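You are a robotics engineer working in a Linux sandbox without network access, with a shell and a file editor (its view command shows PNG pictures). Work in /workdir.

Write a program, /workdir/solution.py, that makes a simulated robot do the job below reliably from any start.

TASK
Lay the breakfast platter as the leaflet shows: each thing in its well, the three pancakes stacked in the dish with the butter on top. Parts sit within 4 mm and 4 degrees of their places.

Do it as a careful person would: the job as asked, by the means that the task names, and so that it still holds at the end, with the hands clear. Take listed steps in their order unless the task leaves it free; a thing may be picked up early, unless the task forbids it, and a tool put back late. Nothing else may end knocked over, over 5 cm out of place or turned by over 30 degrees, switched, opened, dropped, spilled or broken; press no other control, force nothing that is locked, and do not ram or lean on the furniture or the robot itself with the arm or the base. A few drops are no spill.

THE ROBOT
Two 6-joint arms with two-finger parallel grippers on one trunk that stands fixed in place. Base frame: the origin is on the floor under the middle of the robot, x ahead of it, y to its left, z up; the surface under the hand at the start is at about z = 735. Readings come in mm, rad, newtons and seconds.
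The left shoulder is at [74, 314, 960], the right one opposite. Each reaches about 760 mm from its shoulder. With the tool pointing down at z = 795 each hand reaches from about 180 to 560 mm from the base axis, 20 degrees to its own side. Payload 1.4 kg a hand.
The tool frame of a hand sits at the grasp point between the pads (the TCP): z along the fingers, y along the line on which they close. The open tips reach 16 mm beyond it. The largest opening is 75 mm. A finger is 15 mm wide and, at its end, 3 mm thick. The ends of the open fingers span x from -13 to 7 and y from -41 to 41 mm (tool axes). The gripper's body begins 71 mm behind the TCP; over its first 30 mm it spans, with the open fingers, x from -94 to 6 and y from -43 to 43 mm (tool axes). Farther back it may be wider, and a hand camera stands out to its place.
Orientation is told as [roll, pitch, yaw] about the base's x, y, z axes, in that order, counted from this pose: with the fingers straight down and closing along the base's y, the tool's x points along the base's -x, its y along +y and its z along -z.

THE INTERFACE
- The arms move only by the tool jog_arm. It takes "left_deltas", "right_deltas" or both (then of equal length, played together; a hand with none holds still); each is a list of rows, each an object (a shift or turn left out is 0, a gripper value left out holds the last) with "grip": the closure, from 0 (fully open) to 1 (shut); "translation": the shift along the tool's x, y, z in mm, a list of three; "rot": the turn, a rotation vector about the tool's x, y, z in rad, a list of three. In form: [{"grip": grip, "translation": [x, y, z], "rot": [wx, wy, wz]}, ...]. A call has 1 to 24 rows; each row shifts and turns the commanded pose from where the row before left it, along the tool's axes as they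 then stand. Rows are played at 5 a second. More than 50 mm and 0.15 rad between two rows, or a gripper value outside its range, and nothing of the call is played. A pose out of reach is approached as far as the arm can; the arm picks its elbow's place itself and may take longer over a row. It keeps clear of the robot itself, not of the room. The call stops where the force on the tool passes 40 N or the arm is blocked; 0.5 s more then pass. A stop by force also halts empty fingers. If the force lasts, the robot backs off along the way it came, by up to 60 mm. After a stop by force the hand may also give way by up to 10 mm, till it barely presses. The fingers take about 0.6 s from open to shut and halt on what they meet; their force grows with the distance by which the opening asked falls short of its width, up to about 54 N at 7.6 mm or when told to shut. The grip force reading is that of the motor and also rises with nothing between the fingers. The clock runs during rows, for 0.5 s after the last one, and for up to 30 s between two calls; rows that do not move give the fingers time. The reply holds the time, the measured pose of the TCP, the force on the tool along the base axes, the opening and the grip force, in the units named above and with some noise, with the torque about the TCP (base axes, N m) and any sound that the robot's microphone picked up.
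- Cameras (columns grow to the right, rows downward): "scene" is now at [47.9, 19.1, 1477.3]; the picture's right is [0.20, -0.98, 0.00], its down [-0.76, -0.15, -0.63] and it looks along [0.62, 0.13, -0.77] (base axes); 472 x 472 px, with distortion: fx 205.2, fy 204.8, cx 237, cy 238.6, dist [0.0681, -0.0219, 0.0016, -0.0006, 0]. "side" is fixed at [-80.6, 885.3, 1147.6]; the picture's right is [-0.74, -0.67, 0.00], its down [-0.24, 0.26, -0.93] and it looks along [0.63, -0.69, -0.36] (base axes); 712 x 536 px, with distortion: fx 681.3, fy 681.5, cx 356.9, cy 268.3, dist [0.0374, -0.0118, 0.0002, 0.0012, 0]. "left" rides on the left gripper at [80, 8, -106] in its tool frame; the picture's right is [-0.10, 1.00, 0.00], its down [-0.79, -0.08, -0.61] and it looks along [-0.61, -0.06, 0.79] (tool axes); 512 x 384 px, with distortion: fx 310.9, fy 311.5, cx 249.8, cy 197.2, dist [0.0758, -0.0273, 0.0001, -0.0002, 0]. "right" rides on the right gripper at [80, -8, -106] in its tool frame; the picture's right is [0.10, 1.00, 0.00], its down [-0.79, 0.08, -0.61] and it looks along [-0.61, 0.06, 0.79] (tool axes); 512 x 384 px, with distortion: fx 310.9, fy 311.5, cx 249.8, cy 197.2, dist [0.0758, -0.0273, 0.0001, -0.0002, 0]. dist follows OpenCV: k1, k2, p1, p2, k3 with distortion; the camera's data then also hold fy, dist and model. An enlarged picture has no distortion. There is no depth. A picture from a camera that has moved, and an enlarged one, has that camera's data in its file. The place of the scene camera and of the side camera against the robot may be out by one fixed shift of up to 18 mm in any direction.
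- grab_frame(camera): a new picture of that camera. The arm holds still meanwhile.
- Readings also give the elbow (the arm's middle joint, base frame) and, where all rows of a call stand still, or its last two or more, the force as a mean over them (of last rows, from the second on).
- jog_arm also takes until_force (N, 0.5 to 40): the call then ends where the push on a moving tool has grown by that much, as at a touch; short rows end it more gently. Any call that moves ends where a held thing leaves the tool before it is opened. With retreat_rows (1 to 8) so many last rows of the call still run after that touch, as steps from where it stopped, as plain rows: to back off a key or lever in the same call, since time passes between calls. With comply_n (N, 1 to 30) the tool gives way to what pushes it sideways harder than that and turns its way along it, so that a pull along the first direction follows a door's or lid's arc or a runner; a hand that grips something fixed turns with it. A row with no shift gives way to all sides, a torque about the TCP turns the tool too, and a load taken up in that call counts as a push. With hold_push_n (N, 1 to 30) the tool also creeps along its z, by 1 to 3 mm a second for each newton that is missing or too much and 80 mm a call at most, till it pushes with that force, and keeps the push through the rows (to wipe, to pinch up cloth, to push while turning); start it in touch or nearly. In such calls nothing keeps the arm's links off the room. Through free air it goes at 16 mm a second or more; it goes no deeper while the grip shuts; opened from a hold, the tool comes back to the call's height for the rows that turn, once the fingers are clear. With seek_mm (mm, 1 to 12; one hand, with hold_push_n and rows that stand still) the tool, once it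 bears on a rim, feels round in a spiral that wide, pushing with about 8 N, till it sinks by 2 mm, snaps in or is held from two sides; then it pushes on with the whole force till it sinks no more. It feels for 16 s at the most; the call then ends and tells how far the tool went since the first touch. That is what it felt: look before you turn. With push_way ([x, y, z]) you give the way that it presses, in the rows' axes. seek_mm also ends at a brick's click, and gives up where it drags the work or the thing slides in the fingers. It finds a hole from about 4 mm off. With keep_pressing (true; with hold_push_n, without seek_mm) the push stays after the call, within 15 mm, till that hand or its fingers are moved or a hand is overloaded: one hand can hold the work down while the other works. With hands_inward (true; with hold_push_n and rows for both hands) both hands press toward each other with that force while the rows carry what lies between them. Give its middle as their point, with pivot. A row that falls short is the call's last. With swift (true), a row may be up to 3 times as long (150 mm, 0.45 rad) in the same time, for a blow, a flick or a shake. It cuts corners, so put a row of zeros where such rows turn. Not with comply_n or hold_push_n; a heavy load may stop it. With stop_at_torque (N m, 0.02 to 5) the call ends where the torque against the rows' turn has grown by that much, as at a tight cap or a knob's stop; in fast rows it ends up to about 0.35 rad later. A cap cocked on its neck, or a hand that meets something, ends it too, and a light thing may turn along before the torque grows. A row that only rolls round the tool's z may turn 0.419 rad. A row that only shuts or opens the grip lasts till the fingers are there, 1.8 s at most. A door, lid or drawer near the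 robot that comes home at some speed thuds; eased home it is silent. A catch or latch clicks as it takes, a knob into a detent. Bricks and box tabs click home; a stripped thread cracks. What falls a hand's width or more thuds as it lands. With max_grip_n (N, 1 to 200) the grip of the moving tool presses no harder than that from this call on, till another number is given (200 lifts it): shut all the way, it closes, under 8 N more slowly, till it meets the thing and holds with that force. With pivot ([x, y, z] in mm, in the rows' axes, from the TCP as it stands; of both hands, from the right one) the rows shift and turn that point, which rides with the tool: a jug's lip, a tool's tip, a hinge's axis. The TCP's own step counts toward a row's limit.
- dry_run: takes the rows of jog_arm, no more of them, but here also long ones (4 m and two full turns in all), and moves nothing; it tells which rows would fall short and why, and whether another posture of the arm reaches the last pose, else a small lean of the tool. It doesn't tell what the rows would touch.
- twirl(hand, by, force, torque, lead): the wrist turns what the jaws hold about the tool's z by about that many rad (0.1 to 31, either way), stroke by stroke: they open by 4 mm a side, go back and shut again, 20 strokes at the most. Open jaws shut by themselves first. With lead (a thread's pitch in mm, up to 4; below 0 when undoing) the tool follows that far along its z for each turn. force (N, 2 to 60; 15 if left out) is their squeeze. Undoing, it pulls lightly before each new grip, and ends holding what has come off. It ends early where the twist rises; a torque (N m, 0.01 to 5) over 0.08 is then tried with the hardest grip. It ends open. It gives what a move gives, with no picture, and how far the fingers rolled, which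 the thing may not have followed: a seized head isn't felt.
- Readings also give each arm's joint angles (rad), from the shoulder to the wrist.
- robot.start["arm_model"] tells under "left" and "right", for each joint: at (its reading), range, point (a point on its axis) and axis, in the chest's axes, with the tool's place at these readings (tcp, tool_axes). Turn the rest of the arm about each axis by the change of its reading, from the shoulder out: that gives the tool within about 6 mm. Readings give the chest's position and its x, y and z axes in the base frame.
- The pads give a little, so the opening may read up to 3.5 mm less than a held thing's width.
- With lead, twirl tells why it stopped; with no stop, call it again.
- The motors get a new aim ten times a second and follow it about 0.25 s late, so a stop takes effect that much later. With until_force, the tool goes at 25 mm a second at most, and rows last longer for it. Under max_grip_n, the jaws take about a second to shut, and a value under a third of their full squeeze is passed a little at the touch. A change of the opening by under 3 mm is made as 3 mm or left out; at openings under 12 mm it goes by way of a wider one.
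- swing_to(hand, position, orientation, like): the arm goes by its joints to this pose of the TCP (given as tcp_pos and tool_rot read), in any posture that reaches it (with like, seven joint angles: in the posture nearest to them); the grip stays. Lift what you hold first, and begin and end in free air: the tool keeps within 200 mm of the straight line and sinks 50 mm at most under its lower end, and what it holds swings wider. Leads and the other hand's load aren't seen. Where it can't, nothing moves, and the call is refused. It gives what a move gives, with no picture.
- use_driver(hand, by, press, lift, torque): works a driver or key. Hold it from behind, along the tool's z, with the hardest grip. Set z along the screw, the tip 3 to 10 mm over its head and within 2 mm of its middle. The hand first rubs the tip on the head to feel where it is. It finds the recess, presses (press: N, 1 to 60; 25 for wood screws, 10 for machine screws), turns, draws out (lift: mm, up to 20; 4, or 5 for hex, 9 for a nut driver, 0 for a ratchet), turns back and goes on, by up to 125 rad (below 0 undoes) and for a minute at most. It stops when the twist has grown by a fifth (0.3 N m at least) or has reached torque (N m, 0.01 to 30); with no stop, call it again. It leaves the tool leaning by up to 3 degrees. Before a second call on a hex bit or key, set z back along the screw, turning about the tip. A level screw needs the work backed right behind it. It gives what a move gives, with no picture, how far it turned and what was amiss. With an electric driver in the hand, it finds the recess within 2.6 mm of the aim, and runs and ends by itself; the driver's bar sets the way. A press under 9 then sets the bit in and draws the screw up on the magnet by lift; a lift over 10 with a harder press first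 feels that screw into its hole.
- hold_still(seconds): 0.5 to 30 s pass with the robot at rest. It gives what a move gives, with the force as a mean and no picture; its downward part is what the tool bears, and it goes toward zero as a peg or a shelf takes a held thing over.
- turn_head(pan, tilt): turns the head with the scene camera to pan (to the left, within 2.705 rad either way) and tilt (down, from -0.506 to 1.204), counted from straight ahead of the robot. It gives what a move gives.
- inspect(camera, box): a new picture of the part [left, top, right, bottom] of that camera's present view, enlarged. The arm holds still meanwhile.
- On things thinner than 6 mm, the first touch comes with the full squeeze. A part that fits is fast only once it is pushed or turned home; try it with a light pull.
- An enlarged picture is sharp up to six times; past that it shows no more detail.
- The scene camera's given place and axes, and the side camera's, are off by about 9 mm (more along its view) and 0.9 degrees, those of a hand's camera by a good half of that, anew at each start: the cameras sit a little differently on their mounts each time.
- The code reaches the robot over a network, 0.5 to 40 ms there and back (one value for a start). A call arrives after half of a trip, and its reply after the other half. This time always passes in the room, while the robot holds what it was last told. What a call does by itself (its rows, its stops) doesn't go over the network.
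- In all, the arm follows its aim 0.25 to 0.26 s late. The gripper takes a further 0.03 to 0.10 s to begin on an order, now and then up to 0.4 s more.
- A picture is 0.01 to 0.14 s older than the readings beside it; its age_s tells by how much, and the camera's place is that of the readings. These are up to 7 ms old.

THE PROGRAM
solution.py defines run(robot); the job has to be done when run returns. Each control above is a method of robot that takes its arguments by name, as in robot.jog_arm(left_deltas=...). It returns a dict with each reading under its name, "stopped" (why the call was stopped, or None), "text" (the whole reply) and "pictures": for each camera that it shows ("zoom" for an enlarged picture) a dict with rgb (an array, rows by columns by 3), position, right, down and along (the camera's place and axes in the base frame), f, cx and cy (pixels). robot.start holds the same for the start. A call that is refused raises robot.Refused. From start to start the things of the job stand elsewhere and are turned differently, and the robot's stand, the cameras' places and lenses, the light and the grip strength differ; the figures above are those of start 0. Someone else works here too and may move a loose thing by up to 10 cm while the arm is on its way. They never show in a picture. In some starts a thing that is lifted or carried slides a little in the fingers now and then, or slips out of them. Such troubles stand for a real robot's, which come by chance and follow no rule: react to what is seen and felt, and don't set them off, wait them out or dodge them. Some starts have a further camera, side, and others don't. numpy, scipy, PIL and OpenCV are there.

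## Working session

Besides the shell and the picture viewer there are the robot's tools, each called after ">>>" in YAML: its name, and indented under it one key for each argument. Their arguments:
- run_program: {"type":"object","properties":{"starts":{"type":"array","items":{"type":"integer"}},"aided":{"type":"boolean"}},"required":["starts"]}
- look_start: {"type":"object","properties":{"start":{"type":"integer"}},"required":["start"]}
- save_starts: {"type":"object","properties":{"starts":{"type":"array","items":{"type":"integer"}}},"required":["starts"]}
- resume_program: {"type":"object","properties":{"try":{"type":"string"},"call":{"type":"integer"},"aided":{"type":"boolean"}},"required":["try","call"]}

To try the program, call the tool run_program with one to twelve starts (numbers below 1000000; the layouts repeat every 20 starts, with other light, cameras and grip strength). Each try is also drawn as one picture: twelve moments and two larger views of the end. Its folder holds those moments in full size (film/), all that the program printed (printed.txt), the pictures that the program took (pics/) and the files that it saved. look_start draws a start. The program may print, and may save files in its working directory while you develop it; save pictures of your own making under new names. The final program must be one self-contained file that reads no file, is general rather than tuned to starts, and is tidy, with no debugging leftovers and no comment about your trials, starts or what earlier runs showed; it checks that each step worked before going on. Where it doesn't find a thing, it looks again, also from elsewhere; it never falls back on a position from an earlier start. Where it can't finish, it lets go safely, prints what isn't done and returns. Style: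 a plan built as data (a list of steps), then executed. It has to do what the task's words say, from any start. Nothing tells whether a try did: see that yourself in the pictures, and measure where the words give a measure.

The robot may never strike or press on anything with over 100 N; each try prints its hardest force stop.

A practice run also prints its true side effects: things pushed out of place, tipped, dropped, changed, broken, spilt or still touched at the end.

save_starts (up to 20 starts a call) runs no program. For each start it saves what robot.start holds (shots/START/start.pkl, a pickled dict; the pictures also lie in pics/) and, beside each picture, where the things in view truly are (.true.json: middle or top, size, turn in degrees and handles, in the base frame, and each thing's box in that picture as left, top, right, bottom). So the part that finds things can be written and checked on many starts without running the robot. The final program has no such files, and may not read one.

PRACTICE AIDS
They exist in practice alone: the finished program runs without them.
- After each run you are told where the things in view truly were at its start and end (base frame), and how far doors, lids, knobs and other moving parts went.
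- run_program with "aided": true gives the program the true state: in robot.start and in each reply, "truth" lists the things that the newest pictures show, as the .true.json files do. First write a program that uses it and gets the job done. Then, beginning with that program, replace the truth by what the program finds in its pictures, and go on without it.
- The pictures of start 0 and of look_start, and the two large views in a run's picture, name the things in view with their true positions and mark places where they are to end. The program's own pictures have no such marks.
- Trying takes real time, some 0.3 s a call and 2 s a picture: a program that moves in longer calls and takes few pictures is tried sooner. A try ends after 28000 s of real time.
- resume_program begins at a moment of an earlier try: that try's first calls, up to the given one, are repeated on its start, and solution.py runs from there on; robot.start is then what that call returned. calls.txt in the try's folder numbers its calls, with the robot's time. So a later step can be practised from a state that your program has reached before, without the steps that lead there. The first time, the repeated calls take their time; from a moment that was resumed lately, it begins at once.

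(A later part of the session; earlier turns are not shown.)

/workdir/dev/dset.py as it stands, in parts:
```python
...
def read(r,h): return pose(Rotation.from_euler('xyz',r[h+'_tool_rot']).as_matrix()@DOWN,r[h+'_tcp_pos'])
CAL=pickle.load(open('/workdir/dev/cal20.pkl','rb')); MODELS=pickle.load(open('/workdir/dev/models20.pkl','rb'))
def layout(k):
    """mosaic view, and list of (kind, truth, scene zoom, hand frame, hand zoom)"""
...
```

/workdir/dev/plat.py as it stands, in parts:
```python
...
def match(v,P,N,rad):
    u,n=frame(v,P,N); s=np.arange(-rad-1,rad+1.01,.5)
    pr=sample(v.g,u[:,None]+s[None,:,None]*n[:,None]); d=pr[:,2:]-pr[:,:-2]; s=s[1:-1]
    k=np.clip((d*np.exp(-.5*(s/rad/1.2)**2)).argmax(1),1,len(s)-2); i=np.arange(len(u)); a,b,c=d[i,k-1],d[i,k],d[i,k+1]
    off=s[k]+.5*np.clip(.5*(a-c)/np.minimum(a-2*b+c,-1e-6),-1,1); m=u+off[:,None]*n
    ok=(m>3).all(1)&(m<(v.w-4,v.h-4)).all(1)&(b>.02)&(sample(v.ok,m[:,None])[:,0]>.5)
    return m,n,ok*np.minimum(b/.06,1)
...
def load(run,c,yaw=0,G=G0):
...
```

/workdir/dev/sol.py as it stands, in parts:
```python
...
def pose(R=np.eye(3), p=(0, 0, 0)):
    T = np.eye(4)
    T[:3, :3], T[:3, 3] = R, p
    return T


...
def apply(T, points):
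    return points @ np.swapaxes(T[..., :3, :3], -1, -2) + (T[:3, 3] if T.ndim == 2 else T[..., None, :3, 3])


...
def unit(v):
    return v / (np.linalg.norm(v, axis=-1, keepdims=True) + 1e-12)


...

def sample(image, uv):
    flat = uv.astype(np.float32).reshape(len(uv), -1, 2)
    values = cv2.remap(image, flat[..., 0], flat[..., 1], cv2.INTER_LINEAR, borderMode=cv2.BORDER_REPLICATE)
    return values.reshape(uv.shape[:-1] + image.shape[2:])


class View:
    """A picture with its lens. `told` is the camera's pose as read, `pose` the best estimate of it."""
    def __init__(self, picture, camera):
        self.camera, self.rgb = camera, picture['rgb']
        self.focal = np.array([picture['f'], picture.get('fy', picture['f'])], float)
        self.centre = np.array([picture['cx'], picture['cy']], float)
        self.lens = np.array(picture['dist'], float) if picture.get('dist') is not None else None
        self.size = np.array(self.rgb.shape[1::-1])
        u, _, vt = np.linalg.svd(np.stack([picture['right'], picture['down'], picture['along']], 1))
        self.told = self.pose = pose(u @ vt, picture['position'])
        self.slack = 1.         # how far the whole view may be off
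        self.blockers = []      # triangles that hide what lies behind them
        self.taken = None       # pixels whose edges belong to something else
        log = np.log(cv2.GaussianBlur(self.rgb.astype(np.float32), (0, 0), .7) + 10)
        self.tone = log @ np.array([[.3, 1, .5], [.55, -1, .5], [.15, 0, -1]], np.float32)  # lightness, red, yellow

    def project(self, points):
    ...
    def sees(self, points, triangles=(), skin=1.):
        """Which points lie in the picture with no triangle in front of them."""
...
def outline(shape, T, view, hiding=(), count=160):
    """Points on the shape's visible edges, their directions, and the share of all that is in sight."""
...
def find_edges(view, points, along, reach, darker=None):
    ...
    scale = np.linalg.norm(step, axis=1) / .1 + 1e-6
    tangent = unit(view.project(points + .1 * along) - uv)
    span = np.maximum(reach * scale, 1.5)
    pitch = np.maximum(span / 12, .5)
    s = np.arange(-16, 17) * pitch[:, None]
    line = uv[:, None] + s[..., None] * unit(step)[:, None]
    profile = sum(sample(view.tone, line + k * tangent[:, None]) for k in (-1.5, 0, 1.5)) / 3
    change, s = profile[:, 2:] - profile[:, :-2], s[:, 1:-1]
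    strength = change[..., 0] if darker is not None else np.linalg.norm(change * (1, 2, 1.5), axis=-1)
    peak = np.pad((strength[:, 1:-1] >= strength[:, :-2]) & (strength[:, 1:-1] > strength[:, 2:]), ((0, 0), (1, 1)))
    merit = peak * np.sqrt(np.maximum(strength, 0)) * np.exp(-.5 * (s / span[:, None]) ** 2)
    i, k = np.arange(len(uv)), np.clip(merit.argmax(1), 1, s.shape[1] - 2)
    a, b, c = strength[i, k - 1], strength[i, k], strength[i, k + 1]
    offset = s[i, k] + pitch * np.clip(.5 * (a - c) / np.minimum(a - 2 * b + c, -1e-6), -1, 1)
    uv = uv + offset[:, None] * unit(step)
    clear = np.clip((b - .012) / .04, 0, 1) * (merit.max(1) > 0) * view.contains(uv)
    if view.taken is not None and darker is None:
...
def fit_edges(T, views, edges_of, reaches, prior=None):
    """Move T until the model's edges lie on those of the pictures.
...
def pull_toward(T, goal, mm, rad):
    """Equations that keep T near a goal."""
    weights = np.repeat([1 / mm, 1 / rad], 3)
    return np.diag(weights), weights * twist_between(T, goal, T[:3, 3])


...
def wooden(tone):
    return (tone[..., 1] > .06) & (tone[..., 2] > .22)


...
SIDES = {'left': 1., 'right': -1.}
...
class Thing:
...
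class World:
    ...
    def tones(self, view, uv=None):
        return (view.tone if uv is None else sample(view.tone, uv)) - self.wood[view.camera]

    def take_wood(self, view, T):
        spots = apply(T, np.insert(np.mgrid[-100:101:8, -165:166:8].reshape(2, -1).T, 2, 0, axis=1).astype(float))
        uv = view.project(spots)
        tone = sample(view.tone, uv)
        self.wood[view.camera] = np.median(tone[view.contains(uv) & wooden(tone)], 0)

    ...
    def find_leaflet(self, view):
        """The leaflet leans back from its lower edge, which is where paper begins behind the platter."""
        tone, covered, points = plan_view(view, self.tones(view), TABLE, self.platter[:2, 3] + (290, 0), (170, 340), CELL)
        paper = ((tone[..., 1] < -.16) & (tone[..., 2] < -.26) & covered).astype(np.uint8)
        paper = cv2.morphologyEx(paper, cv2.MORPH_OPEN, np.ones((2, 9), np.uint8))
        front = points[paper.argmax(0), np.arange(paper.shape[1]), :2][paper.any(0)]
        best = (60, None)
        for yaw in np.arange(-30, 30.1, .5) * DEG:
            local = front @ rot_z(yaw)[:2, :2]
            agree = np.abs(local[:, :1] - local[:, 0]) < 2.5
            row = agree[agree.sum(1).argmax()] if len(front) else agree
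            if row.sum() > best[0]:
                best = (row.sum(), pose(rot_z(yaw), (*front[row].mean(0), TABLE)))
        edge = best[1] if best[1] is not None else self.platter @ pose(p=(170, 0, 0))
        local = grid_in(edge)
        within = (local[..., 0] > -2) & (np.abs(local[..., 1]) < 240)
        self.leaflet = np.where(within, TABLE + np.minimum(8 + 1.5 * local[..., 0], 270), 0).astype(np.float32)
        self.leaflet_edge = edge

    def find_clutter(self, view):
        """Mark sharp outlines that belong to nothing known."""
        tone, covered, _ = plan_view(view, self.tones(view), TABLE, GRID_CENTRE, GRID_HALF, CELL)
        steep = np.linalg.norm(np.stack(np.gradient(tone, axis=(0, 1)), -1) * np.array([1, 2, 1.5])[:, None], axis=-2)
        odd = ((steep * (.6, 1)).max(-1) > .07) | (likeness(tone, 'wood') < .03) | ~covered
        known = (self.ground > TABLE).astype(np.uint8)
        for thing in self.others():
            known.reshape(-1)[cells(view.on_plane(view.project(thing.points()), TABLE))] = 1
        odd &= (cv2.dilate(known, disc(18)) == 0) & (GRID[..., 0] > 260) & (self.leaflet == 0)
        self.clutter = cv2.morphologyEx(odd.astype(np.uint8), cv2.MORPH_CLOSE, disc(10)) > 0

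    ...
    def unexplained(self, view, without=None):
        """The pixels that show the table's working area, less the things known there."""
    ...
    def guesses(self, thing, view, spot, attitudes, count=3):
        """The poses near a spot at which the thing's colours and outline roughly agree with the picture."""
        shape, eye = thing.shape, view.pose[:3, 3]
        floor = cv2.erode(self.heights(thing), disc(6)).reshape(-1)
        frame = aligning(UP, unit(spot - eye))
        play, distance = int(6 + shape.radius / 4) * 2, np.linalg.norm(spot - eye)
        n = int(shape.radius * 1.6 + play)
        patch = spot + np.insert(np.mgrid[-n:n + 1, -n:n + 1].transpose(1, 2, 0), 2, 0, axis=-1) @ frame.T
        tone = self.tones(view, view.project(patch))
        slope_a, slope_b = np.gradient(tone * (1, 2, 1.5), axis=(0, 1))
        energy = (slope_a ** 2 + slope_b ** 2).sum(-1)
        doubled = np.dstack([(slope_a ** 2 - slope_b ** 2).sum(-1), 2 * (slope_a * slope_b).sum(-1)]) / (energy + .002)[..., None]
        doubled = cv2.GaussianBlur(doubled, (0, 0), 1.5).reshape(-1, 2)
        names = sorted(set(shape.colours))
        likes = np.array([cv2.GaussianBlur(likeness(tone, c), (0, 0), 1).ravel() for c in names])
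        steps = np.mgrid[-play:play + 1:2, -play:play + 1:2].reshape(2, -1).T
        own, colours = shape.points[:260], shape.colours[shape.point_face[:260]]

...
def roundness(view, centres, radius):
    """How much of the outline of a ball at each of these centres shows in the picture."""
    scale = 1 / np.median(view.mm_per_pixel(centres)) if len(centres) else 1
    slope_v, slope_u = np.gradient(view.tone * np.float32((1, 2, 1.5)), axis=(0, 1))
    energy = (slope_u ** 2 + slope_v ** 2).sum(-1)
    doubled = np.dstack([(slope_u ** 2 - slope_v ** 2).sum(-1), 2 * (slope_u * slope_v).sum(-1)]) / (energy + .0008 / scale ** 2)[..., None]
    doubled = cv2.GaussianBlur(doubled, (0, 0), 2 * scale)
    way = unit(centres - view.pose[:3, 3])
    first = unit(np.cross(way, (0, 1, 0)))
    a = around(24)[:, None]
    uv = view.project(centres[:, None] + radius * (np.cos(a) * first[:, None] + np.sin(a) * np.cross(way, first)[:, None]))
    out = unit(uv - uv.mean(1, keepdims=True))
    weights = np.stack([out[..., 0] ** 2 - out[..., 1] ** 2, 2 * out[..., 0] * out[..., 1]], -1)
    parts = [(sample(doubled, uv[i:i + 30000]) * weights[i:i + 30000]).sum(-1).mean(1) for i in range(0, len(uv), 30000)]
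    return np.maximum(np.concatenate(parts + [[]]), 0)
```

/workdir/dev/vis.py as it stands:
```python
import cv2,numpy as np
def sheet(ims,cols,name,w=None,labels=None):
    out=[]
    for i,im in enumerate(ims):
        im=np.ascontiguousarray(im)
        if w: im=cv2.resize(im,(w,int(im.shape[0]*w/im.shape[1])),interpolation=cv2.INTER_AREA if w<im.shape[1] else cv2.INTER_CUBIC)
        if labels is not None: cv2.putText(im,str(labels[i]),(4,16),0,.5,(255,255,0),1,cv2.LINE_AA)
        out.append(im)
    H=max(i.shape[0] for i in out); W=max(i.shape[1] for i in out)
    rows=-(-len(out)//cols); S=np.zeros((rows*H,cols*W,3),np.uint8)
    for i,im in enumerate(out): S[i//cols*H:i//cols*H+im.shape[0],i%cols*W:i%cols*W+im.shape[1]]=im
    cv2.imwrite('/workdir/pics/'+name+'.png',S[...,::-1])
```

View /workdir/pics/hist.png

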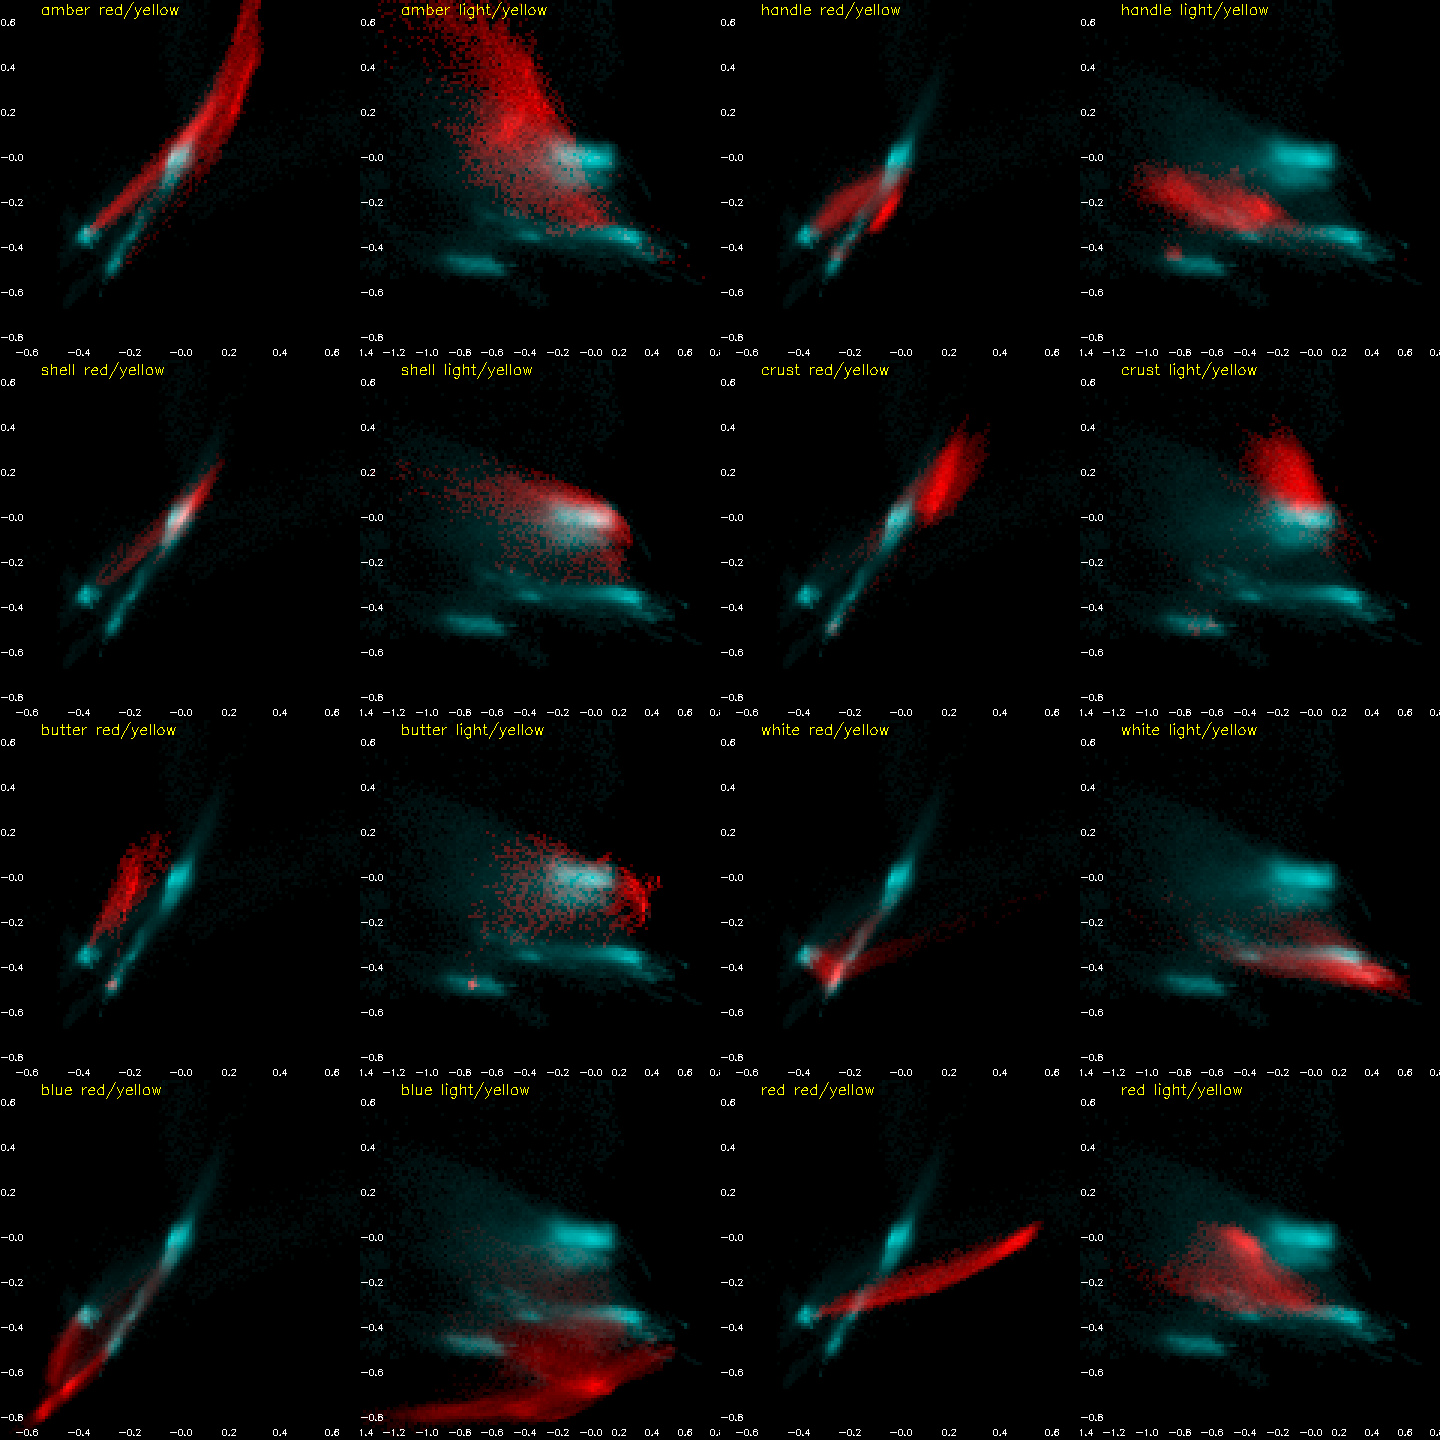

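```bash
cd /workdir/dev; python - <<'E'
s=open('src/d_vision.py').read()
s=s.replace("self.tone = log @ np.array([[.3, 1, .5], [.55, -1, .5], [.15, 0, -1]], np.float32)  # lightness, red, yellow","self.tone = log @ TONE_AXES")
s=s.replace("def sample(image, uv):","""TONE_AXES = np.array([[.3, .55, .15], [.7, -1.3, .6], [.5, .5, -1]], np.float32).T     # lightness, pinkness, yellowness
CONTRAST = np.array([1, 2, 1.8], np.float32)                                           # their weights in an edge


def sample(image, uv):""")
s=s.replace("change * (1, 2, 1.5)","change * CONTRAST")
open('src/d_vision.py','w').write(s)
s=open('src/e_platter.py').read()
s=s.replace("(tone[..., 1] > .06) & (tone[..., 2] > .22)","(tone[..., 1] > -.14) & (tone[..., 2] > .24)")
open('src/e_platter.py','w').write(s)
s=open('src/g_world.py').read()
s=s.replace("np.array([1, 2, 1.5])[:, None]","CONTRAST[:, None]").replace("tone * (1, 2, 1.5)","tone * CONTRAST").replace("np.float32((1, 2, 1.5))","CONTRAST")
s=s.replace("((tone[..., 1] < -.16) & (tone[..., 2] < -.26) & covered)","((tone[..., 1] > -.08) & (tone[..., 2] < -.26) & covered)")
open('src/g_world.py','w').write(s)
E
cat src/*.py > sol.py; cat > t11.py <<'E'
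from dset import *
import collections
REFP=pickle.load(open('refposes.pkl','rb')); C=collections.defaultdict(list); rng=np.random.default_rng(0); D=[]
for k in range(20):
    M,things,L=layout(k); W=pickle.load(open(f'/tmp/W{k}.pkl','rb')); W.things=[Thing(*o) for o in REFP[k]]; W.take_wood(M,W.platter)
    for h in SIDES:
        w=[]
        for c in CAL[k]['cal']:
            if c['hand']==h and c['fit'].match[0]>.8:
                l=[l for l in L if l['tag']=='cal' and np.allclose(l['pics'][l['k']['camera']]['position'],c['told'][:3,3])][0]; v=View(l['pics'][h],h); W.take_wood(v,c['fit'].pose); w.append(W.wood[h])
        W.wood[h]=np.median(w,0); D.append(np.std(w,0))
    def add(th,v,T,tag):
        sh=th.shape; p=apply(T,sh.points); s=v.sees(p,[apply(T,sh.vertices)[sh.faces]])&((sh.normals[sh.point_face]@T[:3,:3].T*unit(v.pose[:3,3]-p)).sum(1)>.45); t=W.tones(v,v.project(p))
        for c in set(sh.colours): C[c,tag].append(t[s&(sh.colours[sh.point_face]==c)][:300])
    for th in W.things:
        add(th,M,th.pose,'s')
        t=min(things,key=lambda t:np.linalg.norm(th.pose[:3,3]-t['centre']))
        if 'hand' in t['views']:
            v=t['views']['hand']; f=fit_edges(th.pose,[v],lambda T,v:(*outline(th.shape,T,v),None),(4,3,2,1),lambda T:pull_toward(T,th.pose,3,.03))
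            if f.match[0]>.7 and f.sight[0]>.3: add(th,v,f.pose,'h')
    t=W.tones(M)[W.unexplained(M)>0]; t=t[rng.choice(len(t),5000)]; C['wood','s'].append(t[t[:,2]>-.2]); C['green','s'].append(t[t[:,1]<-.09])
print('wood std between pictures',np.mean(D,0))
for c in sorted(C):
    x=np.vstack(C[c]); m=np.median(x,0); print(c,m,np.percentile(x,10,axis=0)-m,np.percentile(x,90,axis=0)-m)
E
python t11.py
```

```text
wood std between pictures [0.05 0.01 0.02]
(np.str_('amber'), 'h') [-0.42  0.03  0.22] [-0.27 -0.13 -0.21] [0.22 0.08 0.4 ]
(np.str_('amber'), 's') [-0.47 -0.    0.21] [-0.22 -0.07 -0.17] [0.16 0.09 0.3 ]
(np.str_('band'), 'h') [ 0.19  0.01 -0.36] [-0.13 -0.02 -0.03] [0.1  0.06 0.04]
(np.str_('band'), 's') [ 0.21  0.   -0.33] [-0.21 -0.02 -0.03] [0.07 0.1  0.06]
(np.str_('blue'), 'h') [-0.3  -0.03 -0.74] [-0.82 -0.04 -0.08] [0.43 0.05 0.13]
(np.str_('blue'), 's') [-0.2  -0.05 -0.66] [-0.66 -0.08 -0.12] [0.29 0.05 0.14]
(np.str_('butter'), 'h') [ 0.33 -0.14 -0.14] [-0.16 -0.03 -0.04] [0.1  0.03 0.1 ]
(np.str_('butter'), 's') [ 0.25 -0.16 -0.05] [-0.53 -0.05 -0.11] [0.09 0.05 0.11]
(np.str_('cork'), 'h') [ 0.12 -0.04 -0.11] [-0.38 -0.02 -0.04] [0.13 0.02 0.08]
(np.str_('cork'), 's') [ 0.17 -0.05 -0.08] [-0.31 -0.02 -0.04] [0.08 0.02 0.09]
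(np.str_('crumb'), 'h') [ 0.21 -0.05 -0.15] [-0.16 -0.03 -0.1 ] [0.14 0.03 0.16]
(np.str_('crumb'), 's') [ 0.04 -0.1  -0.12] [-0.24 -0.05 -0.07] [0.19 0.06 0.09]
(np.str_('crust'), 'h') [-0.11  0.07  0.17] [-0.13 -0.04 -0.07] [0.12 0.06 0.07]
(np.str_('crust'), 's') [-0.08  0.07  0.14] [-0.14 -0.05 -0.1 ] [0.1  0.05 0.12]
('green', 's') [ 0.19 -0.16 -0.35] [-0.27 -0.02 -0.03] [0.09 0.03 0.03]
(np.str_('handle'), 'h') [-0.54  0.1  -0.21] [-0.19 -0.05 -0.07] [0.14 0.02 0.07]
(np.str_('handle'), 's') [-0.41  0.08 -0.23] [-0.36 -0.08 -0.07] [0.14 0.02 0.08]
(np.str_('jam'), 'h') [-0.92  0.61 -0.12] [-0.47 -0.29 -0.16] [0.37 0.55 0.11]
(np.str_('jam'), 's') [-0.79  0.59 -0.1 ] [-0.19 -0.27 -0.12] [0.17 0.1  0.06]
(np.str_('red'), 'h') [-0.4   0.46 -0.08] [-0.13 -0.11 -0.11] [0.15 0.05 0.07]
(np.str_('red'), 's') [-0.38  0.44 -0.06] [-0.11 -0.13 -0.12] [0.13 0.05 0.07]
(np.str_('shell'), 'h') [ 0.02  0.02 -0.01] [-0.2  -0.02 -0.07] [0.18 0.02 0.05]
(np.str_('shell'), 's') [-0.01  0.01  0.04] [-0.29 -0.02 -0.08] [0.17 0.02 0.08]
(np.str_('steel'), 'h') [ 0.15  0.03 -0.47] [-0.32 -0.03 -0.05] [0.38 0.02 0.07]
(np.str_('steel'), 's') [ 0.27  0.01 -0.44] [-0.38 -0.04 -0.06] [0.33 0.02 0.08]
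(np.str_('white'), 'h') [ 0.3   0.03 -0.46] [-0.3  -0.02 -0.04] [0.16 0.03 0.04]
(np.str_('white'), 's') [ 0.27  0.01 -0.42] [-0.28 -0.05 -0.04] [0.16 0.03 0.06]
('wood', 's') [-0.06 -0.   -0.01] [-0.2  -0.03 -0.08] [0.14 0.03 0.05]
```

```bash
cd /workdir; ls; ls dev dev/src; wc -l dev/src/*.py; cat dev/build.sh
```

```text
dev
pics
runs
shots
solution.py
start0
dev:
build.sh
cal.py
cal20.pkl
cam.py
col.pkl
data.py
dset.py
exp1.py
exp2.py
exp3.py
exp4.py
exp5.py
harness.py
kin.py
models20.pkl
plat.py
poses14.pkl
r7.sh
refposes.pkl
side17.pkl
sol.py
src
t1.py
t10.py
t11.py
t2.py
t3.py
t4.py
t5.py
t6.py
t7.py
t8.py
t9.py
tools_list.py
truth.py
vis.py

dev/src:
a_geometry.py
b_shapes.py
c_parts.py
d_vision.py
e_platter.py
f_kinematics.py
g_world.py
  100 dev/src/a_geometry.py
   71 dev/src/b_shapes.py
   67 dev/src/c_parts.py
  181 dev/src/d_vision.py
   91 dev/src/e_platter.py
  115 dev/src/f_kinematics.py
  325 dev/src/g_world.py
  950 total
#!/bin/bash
# usage: build.sh [extra.py]  -> dev/sol.py (library) and solution.py
cd /workdir/dev; cat src/*.py > sol.py; cat sol.py "$@" > ../solution.py
```

```bash
cd /workdir/dev/src; cat a_geometry.py b_shapes.py c_parts.py
```

```text
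"""Lay the breakfast platter as its leaflet shows.

The platter serves as a calibration target for the head camera and for both arms. Each thing is
found by its colour, measured by fitting its outline, carried (by way of a resting place where one
grasp cannot do it), set down, and measured again. Lengths are in mm, angles in rad.
"""
import re
from dataclasses import dataclass, field

import cv2
import numpy as np
from scipy.spatial.transform import Rotation

# ---------------------------------------------------------------- geometry

UP = np.array([0., 0., 1.])
DOWN = np.diag([-1., 1., -1.])      # tool axes with the fingers pointing down
DEG = np.pi / 180


class Trouble(Exception):
    """A step did not go as planned; the scene has to be looked at again."""


def turn(vector):
    return cv2.Rodrigues(np.array(vector, float))[0]


def rot_x(a):
    c, s = np.cos(a), np.sin(a)
    return np.array([[1, 0, 0], [0, c, -s], [0, s, c]])


def rot_y(a):
    c, s = np.cos(a), np.sin(a)
    return np.array([[c, 0, s], [0, 1, 0], [-s, 0, c]])


def rot_z(a):
    c, s = np.cos(a), np.sin(a)
    return np.array([[c, -s, 0], [s, c, 0], [0, 0, 1]])


def turn_of(R):
    return Rotation.from_matrix(R[..., :3, :3]).as_rotvec()


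def pose(R=np.eye(3), p=(0, 0, 0)):
    T = np.eye(4)
    T[:3, :3], T[:3, 3] = R, p
    return T


def inverse(T):
    return pose(T[:3, :3].T, -T[:3, :3].T @ T[:3, 3])


def apply(T, points):
    return points @ np.swapaxes(T[..., :3, :3], -1, -2) + (T[:3, 3] if T.ndim == 2 else T[..., None, :3, 3])


def shifted(T, by):
    T = T.copy()
    T[..., :3, 3] += by
    return T


def twisted(T, x, about):
    """T moved by x[:3] and turned by x[3:] about a point, along the world's axes."""
    R = turn(x[3:])
    return pose(R, about - R @ about + x[:3]) @ T


def twist_between(A, B, about):
    """The x for which twisted(A, x, about) is B."""
    D = B @ inverse(A)
    return np.r_[apply(D, about) - about, turn_of(D)]


def unit(v):
    return v / (np.linalg.norm(v, axis=-1, keepdims=True) + 1e-12)


def aligning(a, b):
    """The smallest rotation that takes direction a to direction b."""
    axis = np.cross(a, b)
    return turn(unit(axis + (1e-9, 0, 0)) * np.arctan2(np.linalg.norm(axis), np.dot(a, b)))


def heading(T):
    return np.arctan2(T[1, 0], T[0, 0])


def wrap(a, period=2 * np.pi):
    return (a + period / 2) % period - period / 2


def around(n):
    return np.arange(n) * 2 * np.pi / n


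# ---------------------------------------------------------------- shapes of the things

def lathe(profile, sides=40):
    """Rings and their colours for a turned part; profile rows are (radius, z, colour up to the next row)."""
    a = around(sides)
    return ([np.c_[r * np.cos(a), r * np.sin(a), z + 0 * a] for r, z, _ in profile], [row[2] for row in profile])


def bar(x0, x1, width, z0, z1, colour, bevel=0., y=0.):
    """Rings for a bar along x with rounded edges."""
    a = np.repeat(around(4), 3) + np.tile([0, np.pi / 4, np.pi / 2], 4)
    corner = np.sign(np.repeat(np.c_[np.cos(around(4) + .8), np.sin(around(4) + .8)], 3, 0))
    half, bevel = np.array([width, z1 - z0]) / 2, max(bevel, .05)

    def ring(x, radius, scale=1):
        return np.c_[x + 0 * a, (corner * (half - bevel) + radius * np.c_[np.cos(a), np.sin(a)]) * scale + (y, (z0 + z1) / 2)]
    rings = [ring(x0, 0, 0), ring(x0, .01), ring(x0 + .3 * bevel, .7 * bevel), ring(x0 + bevel, bevel),
             ring(x1 - bevel, bevel), ring(x1 - .3 * bevel, .7 * bevel), ring(x1, .01), ring(x1, 0, 0)]
    return rings, [colour] * 8


def ellipsoid(centre, radii, colour):
    rings, colours = lathe([(np.sin(a), -np.cos(a), colour) for a in np.linspace(0, np.pi, 9)], 20)
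    return [ring * radii + centre for ring in rings], colours


def tube(path, radius, colour):
    """Rings for a round rod along a path of (x, z) points."""
    path = np.insert(np.array(path, float), 1, 0, axis=1)
    normals = np.cross((0, 1, 0), unit(np.gradient(path, axis=0)))
    a = around(8)[:, None]
    return [p + radius * (np.cos(a) * n + np.sin(a) * (0, 1, 0)) for p, n in zip(path, normals)], [colour] * len(path)


class Shape:
    """A coloured triangle mesh with its origin half way up, and the edges that show in a picture."""

    def __init__(self, *parts, creases=()):
        vertices, faces, colours = [], [], []
        for rings, ring_colours in parts:
            n, first = len(rings[0]), len(vertices)
            vertices += list(np.vstack(rings))
            for i, colour in enumerate(ring_colours[:-1]):
                for j in range(n):
                    a, b = first + i * n + j, first + i * n + (j + 1) % n
                    faces += [(a, b, b + n), (a, b + n, a + n)]
                    colours += [colour] * 2
        V = np.array(vertices)
        self.height = np.ptp(V[:, 2])
        self.vertices = V = V - UP * (V[:, 2].min() + self.height / 2)
        self.radius = np.linalg.norm(V, axis=1).max()
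        faces = np.array(faces)
        normals = np.cross(V[faces[:, 1]] - V[faces[:, 0]], V[faces[:, 2]] - V[faces[:, 0]])
        area = np.linalg.norm(normals, axis=1) / 2
        real = area > 1e-7
        self.faces, self.normals, self.colours, area = faces[real], unit(normals[real]), np.array(colours)[real], area[real]
        sides = {}
        for f, face in enumerate(self.faces.tolist()):
            for k in range(3):
                sides.setdefault(tuple(sorted((face[k], face[k - 1]))), []).append(f)
        table = np.array([edge + tuple(pair) for edge, pair in sides.items() if len(pair) == 2])
        self.edges, self.beside = table[:, :2], table[:, 2:]
        ring_of = self.edges // len(parts[0][0][0])
        self.creased = (ring_of[:, 0] == ring_of[:, 1]) & np.isin(ring_of[:, 0], creases)
        count = int(area.sum() / 8)
        picked = np.searchsorted(np.cumsum(area), (np.arange(count) + .5) * area.sum() / count)
        rng = np.random.default_rng(0)
        self.point_face = picked = rng.permutation(picked)
        self.points = np.einsum('nk,nkd->nd', rng.dirichlet((1, 1, 1), count), V[self.faces[picked]])


PROFILES = {
    'dish': [(0, 0, 'blue'), (54, 0, 'blue'), (54, 4.2, 'blue'), (64, 7.8, 'blue'), (66.1, 26, 'blue'), (64.8, 27, 'blue'), (62.5, 26, 'blue'), (60.6, 9.9, 'blue'), (0, 9.9, '')],
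    'pancake': [(0, 0, 'crust'), (25.1, 0, 'crumb'), (27.6, 2.8, 'crumb'), (28.2, 7, 'crumb'), (28, 17, 'crumb'), (26.9, 21.5, 'crumb'), (25.6, 24, 'crust'), (0, 24, '')],
    'egg cup': [(0, 0, 'white'), (20, 0, 'white'), (20, 4.4, 'white'), (10.6, 10, 'white'), (10, 15.6, 'white'), (17.1, 25, 'white'), (21.1, 36.8, 'white'), (20, 38, 'white'), (17.8, 38, 'white'), (14, 26.5, 'white'), (0, 22, '')],
    'egg': [(21 * np.sin(a) * (1 + .21 * np.cos(a) - .03 * np.cos(a) ** 3), 27.1 * (1 - np.cos(a)), 'shell') for a in np.linspace(0, np.pi, 19)],
    'cup': [(0, 0, 'blue'), (23.8, 0, 'blue'), (24, 4, 'blue'), (27.8, 9.9, 'blue'), (29.5, 57.8, 'blue'), (28.4, 58.8, 'blue'), (26.9, 57.8, 'blue'), (25, 9, 'blue'), (0, 9, '')],
    'cruet': [(0, 0, 'amber'), (20, 0, 'amber'), (20.9, 1, 'amber'), (20.8, 43.7, 'amber'), (17.9, 53, 'amber'), (13.7, 57.7, 'amber'), (8.7, 62.1, 'amber'), (8.8, 75.8, 'amber'), (9.9, 78, 'amber'), (7.1, 78, 'cork'), (8.6, 90, 'cork'), (0, 90, '')],
    'pot': [(0, 0, 'white'), (22, 0, 'white'), (23, 1.4, 'white'), (22.9, 39.9, 'white'), (19.4, 39.7, 'white'), (19.5, 29.8, 'jam'), (0, 29.8, '')],
    'lid': [(0, 0, 'white'), (17.7, 0, 'white'), (18, 6, 'white'), (24, 6, 'white'), (24.1, 8.8, 'white'), (5.4, 13.5, 'red'), (6.9, 19.6, 'red'), (7.4, 24.3, 'red'), (4.2, 27, 'red'), (0, 27, '')],
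    'napkin': [(0, 0, 'red'), (15.3, 0, 'red'), (15.3, 55.4, 'band'), (16.3, 55.7, 'band'), (16.3, 74.3, 'band'), (15.3, 74.6, 'red'), (15.3, 130, 'red'), (0, 130, '')],
    'ring': [(0, 0, 'green'), (15, 0, 'green'), (18, 14, 'green'), (15.5, 14, 'green'), (13, 3, 'green'), (0, 3, '')],
}
CREASES = {'dish': (6, 7), 'pancake': (1, 6), 'egg cup': (8, 9), 'cup': (6,), 'pot': (4, 5), 'napkin': (3, 4), 'cruet': (9,), 'ring': (3,)}
EXTRA = {'cup': [tube([(29, 48.7), (38, 48.8), (44.1, 46.1), (45.9, 39.1), (45, 29.2), (41.7, 23.9), (35.9, 22), (28, 19.9)], 2.9, 'blue')]}
def make(name, profile=None):
    return Shape(lathe(profile or PROFILES[name]), *EXTRA.get(name, ()), creases=CREASES.get(name, ()))
SHAPES = {name: make(name) for name in PROFILES}
SHAPES['butter'] = Shape(bar(-11.1, 11.1, 22.2, 0, 15.2, 'butter', 1.5))
HANDLE = bar(-75.5, 8, 19.2, 0, 15.8, 'handle', 3.3), bar(8, 32, 4.9, 6.4, 9.4, 'steel')
SHAPES['fork'] = Shape(*HANDLE, bar(32, 44.2, 19, 6.4, 9.4, 'steel'), *[bar(44.2, 76, 2, 6.4, 9.4, 'steel', y=y) for y in (-8.2, -2.7, 2.7, 8.2)])
SHAPES['spoon'] = Shape(*HANDLE, ellipsoid((53.1, 0, 9), (23.1, 14.1, 4.8), 'steel'))

# Lightness, redness and yellowness against those of the platter's wood, and how much each varies.
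COLOURS = {
    'wood': ((0, 0, 0), (.45, .07, .1)), 'green': ((.18, -.36, -.35), (.45, .05, .08)),
    'amber': ((-.4, .1, .14), (.35, .15, .22)), 'band': ((.22, -.22, -.34), (.35, .05, .06)),
    'blue': ((-.15, -.44, -.65), (.6, .09, .14)), 'butter': ((.04, -.2, -.04), (.45, .045, .12)),
    'cork': ((.11, -.1, -.08), (.35, .06, .08)), 'crumb': ((.06, -.2, -.13), (.35, .08, .1)),
    'crust': ((-.05, .17, .15), (.3, .07, .1)), 'handle': ((-.58, -.05, -.2), (.3, .09, .09)),
    'jam': ((-.77, .55, -.09), (.4, .18, .1)), 'red': ((-.37, .33, -.12), (.4, .15, .1)),
    'shell': ((-.02, .025, .03), (.35, .07, .09)), 'steel': ((.1, -.26, -.43), (.6, .05, .07)),
    'white': ((.28, -.25, -.41), (.35, .045, .055)),
}


def tilts(*rings):
    """Rotations that lean the z axis; each ring is (degrees, number of directions)."""
    return [turn(deg * DEG * np.array([np.cos(a), np.sin(a), 0])) for deg, n in rings for a in around(n)]


def spun(rotations, n, period=2 * np.pi):
    return [rot_z(a) @ R for a in np.arange(n) * period / n for R in rotations]


STANDING, TOPPLED = tilts((0, 1), (20, 6)), tilts((45, 8), (70, 12), (95, 14), (120, 10), (155, 6), (180, 1))
FLAT = [np.eye(3)]
ROLLED = [rot_x(a) for a in around(4)[1:]]
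# Turns about a thing's own axes that change its outline little, and the faces that it can rest on.
LOOKALIKES = {'cup': spun(FLAT, 18)[1:], 'egg': tilts((40, 6), (80, 8), (130, 6), (180, 1)), 'butter': tilts((18, 6))}
BOXES = ('butter', 'fork', 'spoon')
# For each kind: the colour that it is sought by, its likely attitudes, and the less likely ones.
LOOKS = {
    'dish': ('blue', STANDING, tilts((180, 1), (40, 8))),
    'cup': ('blue', spun(FLAT, 18), spun([R @ rot_z(a) for R in (rot_x(.35), rot_x(np.pi / 2)) for a in around(6)], 10)),
    'napkin': ('red', spun([rot_y(np.pi / 2)], 24, np.pi), spun([rot_y(1.35)], 36) + FLAT),
    'pot': ('jam', STANDING, TOPPLED),
    'lid': ('red', STANDING, TOPPLED),
    'egg cup': ('white', STANDING, TOPPLED),
    'pancake': ('crust', STANDING, tilts((45, 8), (90, 12))),
    'butter': ('butter', spun(FLAT, 6, np.pi / 2), [T @ R for T in tilts((25, 6)) for R in spun(FLAT, 4, np.pi / 2)] + spun([rot_x(np.pi / 2)], 8, np.pi)),
    'spoon': ('handle', spun(FLAT, 48), spun(ROLLED[:1], 48)),
    'fork': ('handle', spun(FLAT, 48), spun(ROLLED[:1], 48)),
    'cruet': ('amber', STANDING + tilts((90, 24)), tilts((45, 10), (75, 18))),
    'egg': ('shell', tilts((0, 1), (45, 5), (95, 8)), tilts((135, 5), (180, 1))),
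}
```

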